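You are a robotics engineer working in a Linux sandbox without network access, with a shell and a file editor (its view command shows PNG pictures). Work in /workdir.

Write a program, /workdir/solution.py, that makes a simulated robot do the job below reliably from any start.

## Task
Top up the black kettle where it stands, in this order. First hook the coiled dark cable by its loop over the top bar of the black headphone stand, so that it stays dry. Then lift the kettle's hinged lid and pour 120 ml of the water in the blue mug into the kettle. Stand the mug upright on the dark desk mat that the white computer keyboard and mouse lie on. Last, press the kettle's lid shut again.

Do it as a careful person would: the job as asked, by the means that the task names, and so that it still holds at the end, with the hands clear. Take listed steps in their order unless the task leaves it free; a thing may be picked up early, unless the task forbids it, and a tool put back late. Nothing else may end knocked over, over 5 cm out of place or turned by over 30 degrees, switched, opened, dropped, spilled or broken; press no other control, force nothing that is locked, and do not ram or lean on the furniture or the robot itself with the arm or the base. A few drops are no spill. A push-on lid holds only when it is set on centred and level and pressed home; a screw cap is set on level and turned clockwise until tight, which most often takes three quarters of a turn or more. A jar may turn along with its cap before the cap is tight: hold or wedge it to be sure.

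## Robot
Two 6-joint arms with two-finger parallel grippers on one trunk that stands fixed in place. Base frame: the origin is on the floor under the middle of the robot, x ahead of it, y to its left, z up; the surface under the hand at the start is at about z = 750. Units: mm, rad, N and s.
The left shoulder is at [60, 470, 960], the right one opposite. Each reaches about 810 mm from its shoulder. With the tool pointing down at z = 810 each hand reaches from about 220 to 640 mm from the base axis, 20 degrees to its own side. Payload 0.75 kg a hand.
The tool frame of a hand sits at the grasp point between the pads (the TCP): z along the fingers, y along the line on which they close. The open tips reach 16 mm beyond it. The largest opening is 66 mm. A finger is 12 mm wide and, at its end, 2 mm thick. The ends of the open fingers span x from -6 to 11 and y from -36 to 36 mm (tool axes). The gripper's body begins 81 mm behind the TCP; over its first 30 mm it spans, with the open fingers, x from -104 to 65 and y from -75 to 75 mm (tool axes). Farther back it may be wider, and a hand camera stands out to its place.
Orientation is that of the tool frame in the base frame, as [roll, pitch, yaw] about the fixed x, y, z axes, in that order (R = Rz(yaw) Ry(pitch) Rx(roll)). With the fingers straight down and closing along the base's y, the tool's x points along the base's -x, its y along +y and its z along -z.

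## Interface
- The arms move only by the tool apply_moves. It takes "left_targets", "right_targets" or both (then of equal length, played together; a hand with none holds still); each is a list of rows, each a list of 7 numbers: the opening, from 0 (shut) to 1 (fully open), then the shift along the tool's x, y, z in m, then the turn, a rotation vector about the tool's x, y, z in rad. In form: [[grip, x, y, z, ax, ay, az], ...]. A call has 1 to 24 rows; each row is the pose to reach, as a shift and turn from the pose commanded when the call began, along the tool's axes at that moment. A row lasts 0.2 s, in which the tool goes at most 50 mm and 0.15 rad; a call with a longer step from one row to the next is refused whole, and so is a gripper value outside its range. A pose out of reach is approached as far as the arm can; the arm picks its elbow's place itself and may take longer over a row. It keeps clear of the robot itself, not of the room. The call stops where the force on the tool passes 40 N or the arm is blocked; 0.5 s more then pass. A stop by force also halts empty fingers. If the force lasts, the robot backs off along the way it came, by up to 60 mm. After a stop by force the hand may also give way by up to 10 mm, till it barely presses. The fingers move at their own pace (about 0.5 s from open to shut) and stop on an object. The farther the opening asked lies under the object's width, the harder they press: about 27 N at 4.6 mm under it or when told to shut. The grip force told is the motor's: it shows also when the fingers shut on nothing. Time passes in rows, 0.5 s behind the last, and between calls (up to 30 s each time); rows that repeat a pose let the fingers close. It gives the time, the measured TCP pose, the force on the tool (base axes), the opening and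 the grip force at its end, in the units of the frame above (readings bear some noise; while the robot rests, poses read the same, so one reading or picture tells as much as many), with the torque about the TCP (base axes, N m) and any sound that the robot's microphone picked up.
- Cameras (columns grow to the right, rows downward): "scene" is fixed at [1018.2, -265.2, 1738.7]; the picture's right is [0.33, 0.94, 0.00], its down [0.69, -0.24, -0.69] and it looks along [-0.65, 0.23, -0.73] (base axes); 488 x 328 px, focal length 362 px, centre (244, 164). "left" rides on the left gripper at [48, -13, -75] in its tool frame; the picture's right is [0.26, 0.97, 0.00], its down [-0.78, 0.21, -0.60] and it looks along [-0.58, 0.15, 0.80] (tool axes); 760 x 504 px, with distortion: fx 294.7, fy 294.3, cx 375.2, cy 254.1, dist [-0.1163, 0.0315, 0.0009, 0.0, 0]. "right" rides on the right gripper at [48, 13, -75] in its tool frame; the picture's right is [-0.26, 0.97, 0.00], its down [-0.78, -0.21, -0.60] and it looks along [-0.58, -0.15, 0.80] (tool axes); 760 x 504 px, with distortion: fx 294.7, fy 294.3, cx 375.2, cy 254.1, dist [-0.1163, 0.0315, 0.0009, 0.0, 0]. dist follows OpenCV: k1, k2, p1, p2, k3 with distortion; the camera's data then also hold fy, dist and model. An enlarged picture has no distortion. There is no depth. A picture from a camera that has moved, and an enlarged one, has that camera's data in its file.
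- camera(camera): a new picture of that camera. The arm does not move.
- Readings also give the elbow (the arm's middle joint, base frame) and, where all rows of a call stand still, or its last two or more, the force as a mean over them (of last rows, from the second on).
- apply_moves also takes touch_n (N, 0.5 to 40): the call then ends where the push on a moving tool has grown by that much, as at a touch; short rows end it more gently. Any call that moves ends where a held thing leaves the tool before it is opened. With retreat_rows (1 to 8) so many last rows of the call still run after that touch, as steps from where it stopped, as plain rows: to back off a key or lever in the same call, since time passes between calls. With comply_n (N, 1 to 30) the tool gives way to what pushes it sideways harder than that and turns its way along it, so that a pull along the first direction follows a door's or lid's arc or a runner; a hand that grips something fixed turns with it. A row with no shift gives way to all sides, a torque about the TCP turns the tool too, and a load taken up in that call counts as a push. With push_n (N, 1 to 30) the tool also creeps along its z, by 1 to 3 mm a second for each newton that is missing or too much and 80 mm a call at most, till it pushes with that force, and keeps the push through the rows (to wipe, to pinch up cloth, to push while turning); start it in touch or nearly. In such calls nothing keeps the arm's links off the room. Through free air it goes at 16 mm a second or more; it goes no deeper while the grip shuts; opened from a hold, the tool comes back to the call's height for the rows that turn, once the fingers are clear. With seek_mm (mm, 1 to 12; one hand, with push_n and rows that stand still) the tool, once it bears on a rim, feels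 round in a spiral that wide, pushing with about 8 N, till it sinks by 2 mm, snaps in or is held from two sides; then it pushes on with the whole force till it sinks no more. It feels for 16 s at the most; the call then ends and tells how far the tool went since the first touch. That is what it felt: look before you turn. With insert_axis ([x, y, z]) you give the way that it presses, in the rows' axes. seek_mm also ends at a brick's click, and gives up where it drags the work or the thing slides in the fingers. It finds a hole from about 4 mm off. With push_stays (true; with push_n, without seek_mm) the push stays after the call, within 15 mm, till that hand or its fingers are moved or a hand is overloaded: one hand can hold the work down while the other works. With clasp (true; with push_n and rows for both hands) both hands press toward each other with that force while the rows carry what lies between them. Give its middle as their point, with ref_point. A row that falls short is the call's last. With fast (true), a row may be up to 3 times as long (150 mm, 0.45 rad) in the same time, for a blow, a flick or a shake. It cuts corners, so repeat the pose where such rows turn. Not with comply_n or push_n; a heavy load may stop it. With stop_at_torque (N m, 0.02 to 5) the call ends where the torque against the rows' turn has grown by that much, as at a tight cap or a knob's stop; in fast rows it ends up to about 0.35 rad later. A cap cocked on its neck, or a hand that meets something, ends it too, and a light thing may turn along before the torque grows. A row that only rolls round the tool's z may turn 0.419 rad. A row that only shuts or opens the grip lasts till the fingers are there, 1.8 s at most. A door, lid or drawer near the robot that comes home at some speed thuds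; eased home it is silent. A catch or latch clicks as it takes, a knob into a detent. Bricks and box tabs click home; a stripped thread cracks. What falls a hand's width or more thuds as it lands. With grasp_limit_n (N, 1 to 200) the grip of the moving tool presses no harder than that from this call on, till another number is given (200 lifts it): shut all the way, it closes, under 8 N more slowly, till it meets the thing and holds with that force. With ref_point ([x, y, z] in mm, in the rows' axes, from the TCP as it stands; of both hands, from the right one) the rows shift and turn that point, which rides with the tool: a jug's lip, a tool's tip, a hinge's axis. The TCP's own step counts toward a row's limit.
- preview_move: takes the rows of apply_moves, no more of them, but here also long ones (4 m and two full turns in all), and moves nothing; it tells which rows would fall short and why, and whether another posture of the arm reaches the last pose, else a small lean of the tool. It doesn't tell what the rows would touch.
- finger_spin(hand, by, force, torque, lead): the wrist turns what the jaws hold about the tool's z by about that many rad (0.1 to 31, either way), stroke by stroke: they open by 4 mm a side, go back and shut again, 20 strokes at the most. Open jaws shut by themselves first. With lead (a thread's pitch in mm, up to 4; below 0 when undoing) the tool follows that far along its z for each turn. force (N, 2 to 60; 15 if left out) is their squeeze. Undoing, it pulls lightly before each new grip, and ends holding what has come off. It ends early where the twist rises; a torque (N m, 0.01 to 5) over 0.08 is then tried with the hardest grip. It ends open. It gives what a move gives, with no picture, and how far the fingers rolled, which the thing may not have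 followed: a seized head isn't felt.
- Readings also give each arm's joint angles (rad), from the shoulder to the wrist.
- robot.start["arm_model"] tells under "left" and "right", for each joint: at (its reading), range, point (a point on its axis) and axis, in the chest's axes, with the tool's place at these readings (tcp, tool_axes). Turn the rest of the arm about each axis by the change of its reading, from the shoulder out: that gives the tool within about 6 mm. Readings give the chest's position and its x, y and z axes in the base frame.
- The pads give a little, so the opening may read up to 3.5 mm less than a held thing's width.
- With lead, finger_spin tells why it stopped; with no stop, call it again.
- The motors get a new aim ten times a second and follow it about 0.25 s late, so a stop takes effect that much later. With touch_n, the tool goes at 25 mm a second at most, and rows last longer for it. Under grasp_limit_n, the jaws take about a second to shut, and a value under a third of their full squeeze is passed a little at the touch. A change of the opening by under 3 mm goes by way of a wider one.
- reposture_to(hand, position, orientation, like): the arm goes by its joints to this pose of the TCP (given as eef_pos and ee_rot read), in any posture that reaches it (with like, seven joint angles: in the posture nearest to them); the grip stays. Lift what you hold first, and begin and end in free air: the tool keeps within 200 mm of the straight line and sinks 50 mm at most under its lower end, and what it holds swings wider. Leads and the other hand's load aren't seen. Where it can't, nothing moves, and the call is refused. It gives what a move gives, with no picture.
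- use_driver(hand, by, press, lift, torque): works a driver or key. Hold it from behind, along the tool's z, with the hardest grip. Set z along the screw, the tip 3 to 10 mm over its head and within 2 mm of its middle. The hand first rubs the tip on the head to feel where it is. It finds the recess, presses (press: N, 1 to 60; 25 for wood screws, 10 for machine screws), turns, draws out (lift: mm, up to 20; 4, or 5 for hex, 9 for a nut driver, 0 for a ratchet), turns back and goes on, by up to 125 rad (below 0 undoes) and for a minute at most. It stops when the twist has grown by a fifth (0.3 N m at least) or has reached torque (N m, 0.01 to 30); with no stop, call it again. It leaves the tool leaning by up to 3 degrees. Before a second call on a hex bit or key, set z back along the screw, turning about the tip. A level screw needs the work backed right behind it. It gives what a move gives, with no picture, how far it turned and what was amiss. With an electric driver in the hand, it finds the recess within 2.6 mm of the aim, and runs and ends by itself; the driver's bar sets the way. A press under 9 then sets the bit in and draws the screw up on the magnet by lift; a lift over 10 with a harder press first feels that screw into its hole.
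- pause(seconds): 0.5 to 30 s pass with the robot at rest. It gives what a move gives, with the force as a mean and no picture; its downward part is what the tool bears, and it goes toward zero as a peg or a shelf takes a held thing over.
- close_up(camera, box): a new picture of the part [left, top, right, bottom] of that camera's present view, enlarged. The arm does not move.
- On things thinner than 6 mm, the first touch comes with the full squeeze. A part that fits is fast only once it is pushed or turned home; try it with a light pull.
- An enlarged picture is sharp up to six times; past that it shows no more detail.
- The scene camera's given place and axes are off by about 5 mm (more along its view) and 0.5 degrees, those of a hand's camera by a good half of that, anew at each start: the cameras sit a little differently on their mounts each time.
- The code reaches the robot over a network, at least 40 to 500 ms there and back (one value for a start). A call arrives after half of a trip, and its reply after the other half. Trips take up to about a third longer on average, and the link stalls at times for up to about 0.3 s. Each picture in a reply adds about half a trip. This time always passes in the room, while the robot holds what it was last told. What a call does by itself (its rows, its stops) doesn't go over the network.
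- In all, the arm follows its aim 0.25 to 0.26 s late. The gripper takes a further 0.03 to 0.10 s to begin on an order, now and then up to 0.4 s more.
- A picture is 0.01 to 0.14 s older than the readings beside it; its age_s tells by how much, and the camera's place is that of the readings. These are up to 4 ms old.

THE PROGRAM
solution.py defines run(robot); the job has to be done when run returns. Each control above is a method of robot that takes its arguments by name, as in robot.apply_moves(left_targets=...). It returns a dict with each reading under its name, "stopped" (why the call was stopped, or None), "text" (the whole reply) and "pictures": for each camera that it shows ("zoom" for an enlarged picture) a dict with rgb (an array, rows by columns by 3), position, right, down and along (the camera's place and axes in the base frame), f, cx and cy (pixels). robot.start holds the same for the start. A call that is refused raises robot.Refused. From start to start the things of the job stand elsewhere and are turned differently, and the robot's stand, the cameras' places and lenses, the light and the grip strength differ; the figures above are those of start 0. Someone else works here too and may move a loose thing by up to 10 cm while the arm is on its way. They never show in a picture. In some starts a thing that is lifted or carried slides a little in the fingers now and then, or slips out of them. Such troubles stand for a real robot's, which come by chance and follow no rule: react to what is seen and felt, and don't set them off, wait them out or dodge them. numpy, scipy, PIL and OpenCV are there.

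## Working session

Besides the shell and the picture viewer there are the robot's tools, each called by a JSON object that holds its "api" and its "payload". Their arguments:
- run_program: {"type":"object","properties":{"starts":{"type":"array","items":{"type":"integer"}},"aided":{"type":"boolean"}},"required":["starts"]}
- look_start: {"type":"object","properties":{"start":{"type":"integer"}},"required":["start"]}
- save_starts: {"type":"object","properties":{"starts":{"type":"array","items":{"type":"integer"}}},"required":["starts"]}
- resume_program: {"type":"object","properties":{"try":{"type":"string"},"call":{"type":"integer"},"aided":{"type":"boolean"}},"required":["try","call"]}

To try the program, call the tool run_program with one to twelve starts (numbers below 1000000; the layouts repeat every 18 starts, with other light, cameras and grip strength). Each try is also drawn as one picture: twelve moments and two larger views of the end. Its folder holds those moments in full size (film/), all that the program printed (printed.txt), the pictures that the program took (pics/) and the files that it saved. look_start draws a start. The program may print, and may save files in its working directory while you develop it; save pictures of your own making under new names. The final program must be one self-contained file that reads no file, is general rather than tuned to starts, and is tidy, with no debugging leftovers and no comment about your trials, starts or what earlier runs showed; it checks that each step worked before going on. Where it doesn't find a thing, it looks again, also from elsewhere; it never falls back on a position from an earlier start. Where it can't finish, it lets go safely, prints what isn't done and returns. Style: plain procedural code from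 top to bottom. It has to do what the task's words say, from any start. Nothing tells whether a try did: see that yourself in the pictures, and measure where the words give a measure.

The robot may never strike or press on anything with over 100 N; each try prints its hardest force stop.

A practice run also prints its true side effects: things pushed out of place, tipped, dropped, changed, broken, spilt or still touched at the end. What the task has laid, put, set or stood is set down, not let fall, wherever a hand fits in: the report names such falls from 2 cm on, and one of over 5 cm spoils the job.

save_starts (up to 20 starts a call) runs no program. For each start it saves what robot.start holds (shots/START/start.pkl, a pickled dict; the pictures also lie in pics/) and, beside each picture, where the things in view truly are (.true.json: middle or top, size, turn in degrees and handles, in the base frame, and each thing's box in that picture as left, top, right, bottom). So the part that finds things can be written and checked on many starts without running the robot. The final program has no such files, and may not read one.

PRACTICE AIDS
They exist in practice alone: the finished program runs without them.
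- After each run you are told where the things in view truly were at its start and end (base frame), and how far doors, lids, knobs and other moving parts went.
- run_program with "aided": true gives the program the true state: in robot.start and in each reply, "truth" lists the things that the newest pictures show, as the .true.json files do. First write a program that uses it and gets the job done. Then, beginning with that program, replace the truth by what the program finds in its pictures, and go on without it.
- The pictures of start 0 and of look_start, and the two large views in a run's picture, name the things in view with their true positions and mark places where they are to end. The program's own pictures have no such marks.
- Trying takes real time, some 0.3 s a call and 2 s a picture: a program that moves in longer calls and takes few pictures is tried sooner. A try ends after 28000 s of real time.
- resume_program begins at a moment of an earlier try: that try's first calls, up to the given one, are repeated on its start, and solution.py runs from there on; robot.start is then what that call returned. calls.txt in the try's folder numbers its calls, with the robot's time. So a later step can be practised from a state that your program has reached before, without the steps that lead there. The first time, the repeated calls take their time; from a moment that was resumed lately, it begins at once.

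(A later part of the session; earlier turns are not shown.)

```bash
cd /workdir/dev; ls; wc -l p*.py; cat build.sh go.sh pr.sh
```

```text
__pycache__
a.out
b.out
build.sh
common.py
e1.py
e2.py
e3.py
e4.py
e5.py
e6.py
e_now.py
ed.py
go.sh
inhand.py
kin.py
lay.py
mont.py
old_p8.txt
p1_arm.py
p2_calib.py
p3_things.py
p4_plan.py
p5_look.py
p6_cable.py
p7_lid.py
p8_mug.py
p9_run.py
pr.sh
rec.py
reg_003_start4.pkl
reg_003_start7.pkl
sh.py
sol.py
sv.py
t1.py
t10.py
t11.py
t12.py
t13.py
t14.py
t15.py
t16.py
t17.py
t18.py
t19.py
t2.py
t20.py
t21.py
t22.py
t23.py
t24.py
t25.py
t26.py
t27.py
t28.py
t29.py
t3.py
t30.py
t31.py
t32.py
t33.py
t34.py
t35.py
t36.py
t37.py
t38.py
t39.py
t4.py
t40.py
t41.py
t42.py
t43.py
t44.py
t45.py
t46.py
t47.py
t48.py
t49.py
t5.py
t50.py
t51.py
t52.py
t53.py
t6.py
t60.py
t61.py
t62.py
t63.py
t64.py
t65.py
t66.py
t67.py
t68.py
t69.py
t7.py
t70.py
t71.py
t72.py
t73.py
t74.py
t75.py
t76.py
t77.py
t78.py
t8.py
t9.py
tl.py
u.py
vis.py
x1.py
x2.py
  249 p1_arm.py
  277 p2_calib.py
  429 p3_things.py
  208 p4_plan.py
  134 p5_look.py
  158 p6_cable.py
  117 p7_lid.py
  352 p8_mug.py
   32 p9_run.py
 1956 total
#!/bin/bash
# build.sh [experiment.py] : solution.py = parts (+ recorder + experiment)
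cd /workdir/dev
cat p[0-9]_*.py > sol.py
if [ -n "$1" ]; then cat sol.py rec.py "$1" > ../solution.py; else cp sol.py ../solution.py; fi
python3 -m py_compile ../solution.py && wc -l ../solution.py
#!/bin/bash
# go.sh "steps" [resume pickle] [extra file]
cd /workdir/dev
( cat e6.py; echo "STEPS = '$1'.split()"; if [ -n "$2" ]; then echo "RESUME = '$(ls /workdir/runs/$2)'"; else echo "RESUME = None"; fi; [ -n "$3" ] && cat $3 ) > e_now.py
./build.sh e_now.py
#!/bin/bash
d=/workdir/runs/$1; [ -d $d ] || d=$(ls -d /workdir/runs/$1* | head -1); f=$d/trace.txt; [ -f $f ] || f=$d/printed.txt
sed -E "s/np\.float64\(([^)]*)\)/\1/g; s/array\(//g; s/\]\)/]/g; s/np\.True_/T/g; s/np\.False_/F/g; s/ +/ /g; s/\.0([],}])/\1/g; s/'//g; s/ \(0\.[0-9]s\)//; s/\(the readings are from.*measured one//; s/the force on the tool passed its limit/force/; s/([0-9]{2,}\.[0-9])[0-9]*/\1/g; s/centre: //; s/yaw: //; s/tilt: /t/; s/None, off, //; s/, / /g; s/\[ /[/g" $f | cut -c1-200
```

```bash
cd /workdir/dev; cat p1_arm.py p2_calib.py
```

```text
"""Hook the cable on the stand, open the kettle, pour 120 ml, stand the mug on the mat, shut the lid.

The arms are first calibrated against the scene camera on the pattern of the desk. The things are
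found by fitting their outlines to the pictures, and every move is planned clear of them.
Units: mm, rad, ml. Poses are 4 x 4 matrices; most functions take whole arrays of them.
"""
from itertools import product
from types import SimpleNamespace

import cv2
import numpy as np
from scipy import ndimage
from scipy.spatial.transform import Rotation

HANDS = ("left", "right")
X, Y, Z = np.eye(3)
DEG = np.pi / 180
DESK = 750.0


# ---------------------------------------------------------------- geometry

def unit(v):
    return v / np.maximum(np.linalg.norm(v, axis=-1, keepdims=True), 1e-9)


def heading(angle):
    return np.stack([np.cos(angle), np.sin(angle), np.zeros_like(angle)], -1)


def wrap(angle):
    return (angle + np.pi) % (2 * np.pi) - np.pi


def turn(axis, angle):
    """Pose that turns about an axis through the origin."""
    k = np.cross(np.eye(3), np.asarray(axis)[..., None, :])
    angle = np.asarray(angle, float)[..., None, None]
    rotation = np.eye(3) + np.sin(angle) * k + (1 - np.cos(angle)) * (k @ k)
    out = np.zeros(rotation.shape[:-2] + (4, 4))
    out[..., :3, :3], out[..., 3, 3] = rotation, 1
    return out


def shift(x, y=None, z=None):
    """Pose that shifts by a vector, or by three parts."""
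    v = np.asarray(x, float) if y is None else np.stack(np.broadcast_arrays(x, y, z), -1)
    out = np.tile(np.eye(4), v.shape[:-1] + (1, 1))
    out[..., :3, 3] = v
    return out


def twist(x):
    """Pose from a rotation vector and a shift."""
    return shift(x[3:]) @ turn(unit(x[:3]), np.linalg.norm(x[:3]))


def inverse(pose):
    out = np.array(pose)
    out[..., :3, :3] = np.swapaxes(pose[..., :3, :3], -1, -2)
    out[..., :3, 3:] = -out[..., :3, :3] @ pose[..., :3, 3:]
    return out


def placed(pose, points):
    return points @ np.swapaxes(pose[..., :3, :3], -1, -2) + pose[..., None, :3, 3]


def gap(a, b):
    """Distance and angle between poses."""
    cosine = ((a[..., :3, :3] * b[..., :3, :3]).sum((-1, -2)) - 1) / 2
    return np.linalg.norm(a[..., :3, 3] - b[..., :3, 3], axis=-1), np.arccos(np.clip(cosine, -1, 1))


def between(a, b, count):
    """Poses along the straight way from a to b."""
    s = np.linspace(0, 1, count)
    spin = Rotation.from_matrix(a[:3, :3].T @ b[:3, :3]).as_rotvec()
    return shift(np.outer(s, b[:3, 3] - a[:3, 3])) @ a @ turn(unit(spin), s * np.linalg.norm(spin))


def least_squares(errors, start, spread, outlier, rounds=5):
    """Robust Gauss-Newton fit that keeps the unknowns within about `spread` of zero."""
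    x, spread = np.array(start, float), np.asarray(spread, float)
    for _ in range(rounds):
        e = errors(x)
        slope = np.column_stack([errors(x + 1e-3 * step) - e for step in np.diag(spread)]) * 1e3
        weighted = slope.T / (1 + (e / outlier) ** 2)
        x -= spread * np.linalg.solve(weighted @ slope + np.eye(len(x)), weighted @ e + x / spread)
    return x


# ---------------------------------------------------------------- arms

JOINTS = [0, 1, 3, 4, 5, 6]
PLAY = np.array([0.22, 0.95, 0.45, 0.18, 0.2, 0.32]) * DEG   # half the lag that friction leaves in a joint
DROOP = np.array([0, 0.2, 0.09, 0.7, 0.5, 0]) * DEG          # sag for each N m of the arm's own weight
FULL_OPEN = 66.0


def make_arm(start, hand):
    model = start["arm_model"][hand]
    points, ranges = np.array(model["point"]), np.array(model["range"])[JOINTS]
    upper = points[3] - points[1]
    outward = np.cross(model["axis"][1], Z)
    return SimpleNamespace(
        hand=hand, side=np.sign(model["axis"][0][2]), low=ranges[:, 0], high=ranges[:, 1],
        shoulder=np.round(start["chest position"]) + points[1], upper=np.linalg.norm(upper),
        crank=np.arctan2(upper @ outward, upper[2]) - model["at"][1],
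        fore=np.linalg.norm(points[5] - points[3]), reach=np.linalg.norm(model["tcp"] - points[5]),
        offsets=np.zeros(6), mount=np.eye(4), order=None, lean=np.zeros(6), bias=np.zeros(6),
        opening=FULL_OPEN, load=None)


def links(arm, q):
    """Frames at the shoulder, the elbow and the wrist, and the tool's pose."""
    q = np.moveaxis(q, -1, 0)
    shoulder = shift(arm.shoulder) @ turn(Z, arm.side * q[0]) @ turn(Y, q[1] + arm.crank)
    elbow = shoulder @ shift(0, 0, arm.upper) @ turn(Y, q[2] - arm.crank)
    wrist = elbow @ shift(0, 0, arm.fore) @ turn(Z, arm.side * q[3]) @ turn(Y, q[4])
    return shoulder, elbow, wrist, wrist @ shift(0, 0, arm.reach) @ turn(Z, arm.side * q[5])


def tool_at(arm, q):
    return links(arm, q)[3]


def joints_for(arm, pose):
    """Joint angles for tool poses, and how far each keeps from any limit (below 0: out of reach)."""
    wrist = pose[..., :3, 3] - arm.reach * pose[..., :3, 2] - arm.shoulder
    swing = np.arctan2(wrist[..., 1], wrist[..., 0])
    out = np.hypot(wrist[..., 0], wrist[..., 1])
    cosine = ((wrist ** 2).sum(-1) - arm.upper ** 2 - arm.fore ** 2) / (2 * arm.upper * arm.fore)
    bend = np.arccos(np.clip(cosine, -1, 1))
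    rise = np.arctan2(out, wrist[..., 2]) - np.arctan2(arm.fore * np.sin(bend), arm.upper + arm.fore * np.cos(bend))
    r = inverse(turn(Z, swing) @ turn(Y, rise + bend)) @ pose
    q = np.stack([arm.side * swing, rise - arm.crank, bend + arm.crank,
                  arm.side * np.arctan2(r[..., 1, 2], r[..., 0, 2]), np.arccos(np.clip(r[..., 2, 2], -1, 1)),
                  arm.side * np.arctan2(r[..., 2, 1], -r[..., 2, 0])], -1)
    return q, joint_room(arm, q)


def joint_room(arm, q):
    """Least angle left to a joint's end, to a stretched elbow or to a straight wrist."""
    ends = np.minimum(q - arm.low, arm.high - q).min(-1) - 4 * DEG
    return np.minimum.reduce([ends, (q[..., 2] - arm.crank - 40 * DEG) / 1.2, q[..., 4] - 14 * DEG,
                              100 * DEG - np.abs(q[..., 0])])


def droop(arm, q):
    shoulder, elbow, wrist, _ = links(arm, q)
    s, e, w = (frame[..., :3, 3] / 1000 for frame in (shoulder, elbow, wrist))
    hand = w + 0.07 * wrist[..., :3, 2]
    at_wrist = np.cross(hand - w, -8.8 * Z)
    at_elbow = np.cross(hand - e, -8.8 * Z) + np.cross((w - e) / 2, -6.9 * Z)
    at_shoulder = at_elbow + np.cross(e - s, -19.6 * Z)
    pairs = [(at_shoulder, Z), (at_shoulder, shoulder[..., :3, 1]), (at_elbow, shoulder[..., :3, 1]),
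             (at_wrist, arm.side * elbow[..., :3, 2]), (at_wrist, wrist[..., :3, 1]), (at_wrist, wrist[..., :3, 2])]
    return DROOP * np.stack([(torque * axis).sum(-1) for torque, axis in pairs], -1)


def note(w, reply):
    """Keeps the newest readings."""
    for arm in w.arms.values():
        if arm.hand + "_eef_pos" not in reply:
            continue
        arm.read = shift(reply[arm.hand + "_eef_pos"])
        arm.read[:3, :3] = Rotation.from_euler("xyz", reply[arm.hand + "_ee_rot"]).as_matrix()
        arm.motors = np.array(reply[arm.hand + "_joint angles"])[JOINTS]
        arm.width = reply[arm.hand + "_width"]
    return reply


def joints_now(arm):
    return arm.motors + arm.offsets


def true_tool(arm, motors, read, offsets):
    return tool_at(arm, motors + offsets) @ inverse(tool_at(arm, motors)) @ read


def tool_now(arm):
    return true_tool(arm, arm.motors, arm.read, arm.offsets)


def anchor(w, arm):
    """Orders the arm to where it is, so that the pose that rows count from is known."""
    arm.order = arm.motors - droop(arm, arm.motors) - arm.bias
    arm.lean = np.zeros(6)
    pose = tool_at(arm, arm.order)
    note(w, w.robot.reposture_to(hand=arm.hand, position=pose[:3, 3].tolist(),
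                                 orientation=Rotation.from_matrix(pose[:3, :3]).as_euler("xyz").tolist(),
                                 like=np.insert(arm.order, 2, 0).tolist()))


def send(w, arm, orders, **options):
    """Plays motor angles as rows; tells why they were stopped, if they were."""
    way = [arm.order]
    for q in orders:
        poses = tool_at(arm, np.linspace(way[-1], q, 9))
        far, turned = gap(poses[:-1], poses[1:])
        way.extend(np.linspace(way[-1], q, int(8 * max(far.max() / 46, turned.max() / 0.14)) + 2)[1:])
    for first in range(1, len(way), 24):
        steps = inverse(tool_at(arm, arm.order)) @ tool_at(arm, np.array(way[first:first + 24]))
        rows = np.column_stack([np.full(len(steps), arm.opening / FULL_OPEN), steps[:, :3, 3] / 1000,
                                Rotation.from_matrix(steps[:, :3, :3]).as_rotvec()])
        reply = note(w, w.robot.apply_moves(**{arm.hand + "_targets": rows.tolist()}, **options))
        arm.order = way[first + len(steps) - 1]
        if reply["stopped"]:
            anchor(w, arm)
            return reply["stopped"]
    return None


def play(w, arm, path, **options):
    """Goes to one joint goal a row, leading each joint by its friction and sag."""
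    goals, orders = np.vstack([joints_now(arm), path]) - arm.offsets, []
    for before, goal in zip(goals, goals[1:]):
        arm.lean = np.clip(arm.lean + (goal - before) / (0.15 * DEG), -1, 1)
        orders.append(goal - droop(arm, goal) - arm.bias + PLAY * arm.lean)
    return send(w, arm, orders, **options)


def follow(w, arm, path, pace=30.0, learn=True, **options):
    """Follows a dense joint path at up to `pace` mm a row; in free air it learns from where it comes to rest."""
    path = np.vstack([joints_now(arm), path])
    poses = tool_at(arm, path)
    far, turned = gap(poses[:-1], poses[1:])
    length = np.r_[0, np.cumsum(np.maximum.reduce([far, 250 * turned, 200 * np.abs(np.diff(path, axis=0)).max(1)]))]
    calls = int(length[-1] / (pace * 13)) + 1
    count = max(3, int(1.6 * length[-1] / calls / pace) + 1)
    progress = (1 - np.cos(np.pi * np.arange(1, count + 1) / count)) / 2
    for call in range(calls):
        goals = np.column_stack([np.interp((call + progress) * length[-1] / calls, length, column) for column in path.T])
        stopped = play(w, arm, goals, **options)
        if stopped:
            return stopped
        if learn:
            arm.bias += 0.7 * (joints_now(arm) - goals[-1]) * (np.abs(arm.lean) > 0.9)
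    return None


def grip(w, arm, opening, **options):
    """Moves the fingers alone and gives the width that they reach."""
    arm.opening = opening
    send(w, arm, [arm.order] * 3, **options)
    return arm.width


# ---------------------------------------------------------------- pictures

def take(w, camera, box=None):
    """A new view: the picture with its lens and the camera's true pose."""
    reply = w.robot.camera(camera=camera) if box is None else w.robot.close_up(camera=camera, box=box)
    picture = note(w, reply)["pictures"][camera if box is None else "zoom"]
    given = shift(picture["position"])
    given[:3, :3] = Rotation.from_matrix(np.column_stack([picture[k] for k in ("right", "down", "along")])).as_matrix()
    view = SimpleNamespace(camera=camera, rgb=picture["rgb"], given=given, f=picture["f"], cache={},
                           fy=picture.get("fy", picture["f"]), cx=picture["cx"] - 0.5, cy=picture["cy"] - 0.5,
                           dist=np.array(picture.get("dist", np.zeros(5))),
                           screen=np.vstack([in_the_way(arm, camera) for arm in w.arms.values()]))
    if camera != "scene":
        arm = w.arms[camera]
        view.motors, view.width = arm.motors, arm.width
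        view.on_tool = w.on_tool[camera]
    locate_view(w, view)
    return view


def locate_view(w, view):
    if view.camera == "scene":
        view.pose = view.given @ w.scene_error
    else:
        arm = w.arms[view.camera]
        view.tool = true_tool(arm, view.motors, view.given @ inverse(view.on_tool), arm.offsets)
        view.pose = view.tool @ view.on_tool @ arm.mount


def project(view, points, pose=None):
    """Pixels of base points, and whether they lie in the picture."""
    pose = view.pose if pose is None else pose
    local = (points - pose[:3, 3]) @ pose[:3, :3]
    depth = np.maximum(local[..., 2], 1.0)
    x, y = local[..., 0] / depth, local[..., 1] / depth
    if view.dist.any():
        k1, k2, p1, p2, k3 = view.dist
        r2 = x * x + y * y
        scale = 1 + r2 * (k1 + r2 * (k2 + r2 * k3))
        x, y = (x * scale + 2 * p1 * x * y + p2 * (r2 + 2 * x * x), y * scale + p1 * (r2 + 2 * y * y) + 2 * p2 * x * y)
    u, v = view.cx + view.f * x, view.cy + view.fy * y
    height, width = view.rgb.shape[:2]
    return np.stack([u, v], -1), (depth > 1) & (u >= 0) & (v >= 0) & (u <= width - 1) & (v <= height - 1)


def rays_of(view, pixels):
    """Directions of pixels in the camera's axes."""
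    lens = np.array([[view.f, 0, view.cx], [0, view.fy, view.cy], [0, 0, 1]])
    flat = cv2.undistortPointsIter(np.reshape(pixels, (-1, 1, 2)).astype(float), lens, view.dist, None, None,
                                   (cv2.TERM_CRITERIA_COUNT, 20, 0))[:, 0]
    return np.column_stack([flat, np.ones(len(flat))])


def on_level(pose, rays, height):
    """Where a camera's rays meet a level plane."""
    way = rays @ pose[:3, :3].T
    return pose[:3, 3] + way * ((height - pose[2, 3]) / way[:, 2])[:, None]


def sample(image, pixels):
    flat = np.clip(pixels, -9, 9999).astype(np.float32).reshape(-1, 2)
    padded = np.pad(flat, ((0, -len(flat) % 512), (0, 0))).reshape(-1, 512, 2)
    values = cv2.remap(image, padded, None, cv2.INTER_LINEAR, borderMode=cv2.BORDER_REPLICATE)
    return values.reshape((-1,) + image.shape[2:])[:len(flat)].reshape(pixels.shape[:-1] + image.shape[2:])


def blur(image, sigma):
    return cv2.GaussianBlur(np.asarray(image, np.float32), (0, 0), sigma)


def zoom_on(w, camera, centre, radius):
    """An enlarged view of a ball around a base point; None if the camera doesn't see it."""
    whole = SimpleNamespace(**vars(w.whole[camera]))
    if camera != "scene":
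        arm = w.arms[camera]
        whole.pose = tool_now(arm) @ w.on_tool[camera] @ arm.mount
    else:
        locate_view(w, whole)
    pixels, seen = project(whole, centre + radius * np.vstack([np.zeros(3), np.eye(3), -np.eye(3)]))
    if not seen[0]:
        return None
    size = np.array(whole.rgb.shape[1::-1], float)
    half = size / 2 * np.clip(np.abs(pixels - pixels[0]).max() * 2 / size[1], 1 / 6, 1)
    middle = np.clip(pixels[0], half, size - half)
    return take(w, camera, np.r_[middle - half, middle + half].tolist())


# ---------------------------------------------------------------- the desk as a map, and calibration

CELL = 2.0
PLAN = np.stack(np.meshgrid(np.arange(60, 1000, CELL), np.arange(-950, 950, CELL), [DESK], indexing="ij"), -1)[:, :, 0]
MAT_THICKNESS, MAT_DEPTH = 3.0, 320.0


def from_above(views, pose=None):
    """The views laid on the desk's plane, and where they cover it."""
    total, count = 0, 0
    for view in views:
        pixels, seen = project(view, PLAN, pose)
        total = total + sample(view.rgb, pixels) * seen[..., None].astype(np.float32)
        count = count + seen
    return total / np.maximum(count, 1)[..., None], count > 0


def cell_of(points):
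    return tuple(np.clip(np.round((points[..., k] - PLAN[0, 0, k]) / CELL).astype(int), 0, PLAN.shape[k] - 1) for k in (0, 1))


def band(image, known, fine, coarse):
    shade = np.log(image.mean(-1) + 3) * known
    return (blur(shade, fine) / (blur(known, fine) + 1e-6) - blur(shade, coarse) / (blur(known, coarse) + 1e-6)) * known


def leather(image, known):
    """The faint pattern of the desk's cover, blanked wherever something else shows."""
    other = (np.abs(band(image, known, 1, 3)) > 0.06) | (image.mean(-1) > 170) | ~known
    plain = ~ndimage.maximum_filter(other, 7)
    return np.clip(band(image, plain, 1, 6), -0.1, 0.1).astype(np.float32), plain


def match_patches(pattern, plain, chart, reach, least):
    """Desk points of a view's patches, where the map has them, and how alike they are."""
    half, found = 16, []
    edge = half + reach
    usable = (ndimage.uniform_filter(plain * 1.0, 2 * half) > 0.7) & (ndimage.uniform_filter(chart[1] * 1.0, 2 * half) > 0.3)
    for i, j in product(range(edge, pattern.shape[0] - edge, 12), range(edge, pattern.shape[1] - edge, 12)):
        patch = pattern[i - half:i + half + 1, j - half:j + half + 1]
        if not usable[i, j] or patch.std() < 0.006:
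            continue
        alike = cv2.matchTemplate(chart[0][i - edge:i + edge + 1, j - edge:j + edge + 1], patch, cv2.TM_CCORR_NORMED)
        _, best, _, (v, u) = cv2.minMaxLoc(alike)
        if best > least and min(u, v) > 0 and max(u, v) < 2 * reach:
            peak = [u + peak_offset(*alike[u - 1:u + 2, v]), v + peak_offset(*alike[u, v - 1:v + 2]), reach]
            found.append(np.r_[PLAN[i, j], PLAN[i, j] + CELL * (np.array(peak) - reach), best])
    found = np.reshape(found, (-1, 7))
    return found[:, :3], found[:, 3:6], found[:, 6]


def peak_offset(before, at, after):
    return 0.5 * (before - after) / np.minimum(before - 2 * at + after, -1e-9)


def agreeing(eye, seen, mapped, alike):
    """The largest set of matches that one small turn of the camera explains."""
    a, b = unit(seen - eye), unit(mapped - eye)
    best = np.zeros(len(a), bool)
    for pair in np.random.default_rng(0).integers(len(a), size=(200, 2)):
        if np.linalg.norm(a[pair[0]] - a[pair[1]]) > 0.05:
            spin = Rotation.align_vectors(b[pair], a[pair])[0]
            fits = np.linalg.norm(spin.apply(a) - b, axis=1) < 0.02
            if spin.magnitude() < 0.2 and alike[fits].sum() > alike[best].sum():
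                best = fits
    return best


def register(w, view, stages=((36, 0.5, 8), (8, 0.5, 3), (4, 0.6, 2))):
    """Matches a hand's view to the map: the camera's pose, its rays and their points on the map."""
    pose, x = view.pose, np.zeros(6)
    for reach, least, tolerance in stages:
        seen, mapped, alike = match_patches(*leather(*from_above([view], pose)), w.chart, reach, least)
        keep = agreeing(pose[:3, 3], seen, mapped, alike) if reach > 20 and len(seen) else alike > 0
        if keep.sum() < 10:
            return None
        rays, mapped = placed(inverse(pose), seen[keep]), mapped[keep]

        def errors(x):
            return (on_level(view.pose @ twist(x), rays, DESK) - mapped)[:, :2].ravel()
        for outlier in (20 * tolerance if reach > 20 else tolerance, tolerance / 2):
            x = least_squares(errors, x, [0.1] * 3 + [30] * 3, outlier, 4)
        pose = view.pose @ twist(x)
    good = np.linalg.norm(errors(x).reshape(-1, 2), axis=1) < tolerance
    return (pose, rays[good], mapped[good]) if good.sum() >= 40 and good.mean() > 0.5 else None


def surface_height(w, points):
    if w.mat is None:
        return np.full(len(points), DESK)
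    return DESK + MAT_THICKNESS * ((points - w.mat.edge) @ w.mat.inward > 0)


def calibrate(w):
    """Fits the joints' offsets and the three cameras' mounts to all matches; gives the misfit in mm."""
    spread = np.r_[[0.008] * 3, 4, 4, 7, np.tile(np.r_[np.array([0.5, 0.6, 0.6, 2.5, 2, 3]) * DEG, [0.005] * 3, 2.5, 2.5, 4], 2)]
    scene = w.whole["scene"].given
    sets = []
    for view, rays, mapped in w.matches:
        pick = np.linspace(0, len(rays) - 1, min(len(rays), 70)).astype(int)
        sets.append((view, rays[pick], placed(inverse(scene), mapped[pick]), surface_height(w, mapped[pick])))

    def adopt(x):
        w.scene_error = twist(x[:6])
        for arm, part in zip(w.arms.values(), x[6:].reshape(2, 12)):
            arm.offsets, arm.mount = part[:6].copy(), twist(part[6:])

    def errors(x):
        adopt(x)
        out = []
        for view, rays, scene_rays, height in sets:
            locate_view(w, view)
            out.append((on_level(view.pose, rays, height) - on_level(scene @ w.scene_error, scene_rays, height))[:, :2])
        return np.concatenate(out).ravel() / 4
    x = least_squares(errors, least_squares(errors, np.zeros(30), spread, 100, 2), spread, 0.7, 4)
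    misfit = 4 * np.median(np.abs(errors(x)))
    for view in w.views:
        locate_view(w, view)
    return misfit


def aimed(position, target, roll):
    """Tool poses at positions, pointing at targets; at roll 0 the camera is on the robot's side."""
    way = unit(np.asarray(target, float) - position)
    tilt = turn(unit(np.cross(-Z, way)), np.arccos(np.clip(-way[..., 2], -1, 1)))
    return shift(position) @ tilt @ turn(Z, roll) @ turn(Y, np.pi)


def joint_line(a, b):
    return np.linspace(a, b, int(np.abs(b - a).max() / (2 * DEG)) + 2)


def rest_joints(arm):
    """Folded over the robot's own base, out of the scene camera's way."""
    inward = arm.side * 55 * DEG
    spot = arm.shoulder + 200 * heading(inward) + 200 * Z
    return joints_for(arm, aimed(spot, spot - Z, inward))[0]


# Right hand's place (x, y, z), the desk point that it aims at (x, y) and its roll in degrees; the left is its mirror image.
SURVEY = [((300, -200, 1110), (340, -200), 20), ((420, -200, 1110), (400, 0), 110), ((330, -120, 1110), (520, 0), -20),
          ((440, -340, 1110), (360, -260), -90), ((400, -520, 1110), (400, -350), 80), ((290, -400, 1110), (480, -400), 0)]
SURVEY_MORE = [((420, -250, 1100), (420, -100), 60), ((350, -250, 1100), (300, -50), -40), ((450, -380, 1100), (480, -200), 120)]


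def survey(w):
    """Maps the desk with the scene camera, looks it over with both hands and calibrates them."""
    for arm in w.arms.values():
        anchor(w, arm)
        follow(w, arm, joint_line(joints_now(arm), rest_joints(arm)), 45)
    w.whole["scene"] = take(w, "scene")
    size = np.array(w.whole["scene"].rgb.shape[1::-1])
    pixels, seen = project(w.whole["scene"], PLAN[90:380:10, 125:-125:10])
    for corner in product(range(3), range(3)):
        low, high = np.array(corner) * size * 0.32, (np.array(corner) * 0.32 + 0.36) * size
        if (seen & (pixels > low).all(-1) & (pixels < high).all(-1)).sum() > 10:
            w.views.append(take(w, "scene", np.r_[low, high].tolist()))
    w.chart = leather(*from_above(w.views))
    for arm in w.arms.values():
        mirror, matched = np.array([1, arm.side, 1]), 0
        for number, (spot, target, roll) in enumerate(SURVEY + SURVEY_MORE):
            if number >= len(SURVEY) and matched >= 5:
                break
            goal = joints_for(arm, aimed(mirror * spot, mirror * (*target, DESK), arm.side * roll * DEG))[0]
            follow(w, arm, joint_line(joints_now(arm), goal), 45)
            view = w.whole[arm.hand] = take(w, arm.hand)
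            w.views.append(view)
            found = register(w, view)
            if found:
                w.matches.append((view, *found[1:]))
                matched += 1
        follow(w, arm, joint_line(joints_now(arm), rest_joints(arm)), 45)
        if matched < 3:
            raise RuntimeError(f"the {arm.hand} hand's pictures can't be matched to the desk")
    if calibrate(w) > 2.5:
        raise RuntimeError("the arms can't be calibrated")


def make_world(robot):
    w = SimpleNamespace(robot=robot, arms={hand: make_arm(robot.start, hand) for hand in HANDS}, scene_error=np.eye(4),
                        on_tool={}, whole={}, views=[], matches=[], chart=None, mat=None, things={}, lid=0.0)
    note(w, robot.start)
    for hand, arm in w.arms.items():
        picture = robot.start["pictures"][hand]
        given = shift(picture["position"])
        given[:3, :3] = Rotation.from_matrix(np.column_stack([picture[k] for k in ("right", "down", "along")])).as_matrix()
        w.on_tool[hand] = inverse(arm.read) @ given
    return w
```

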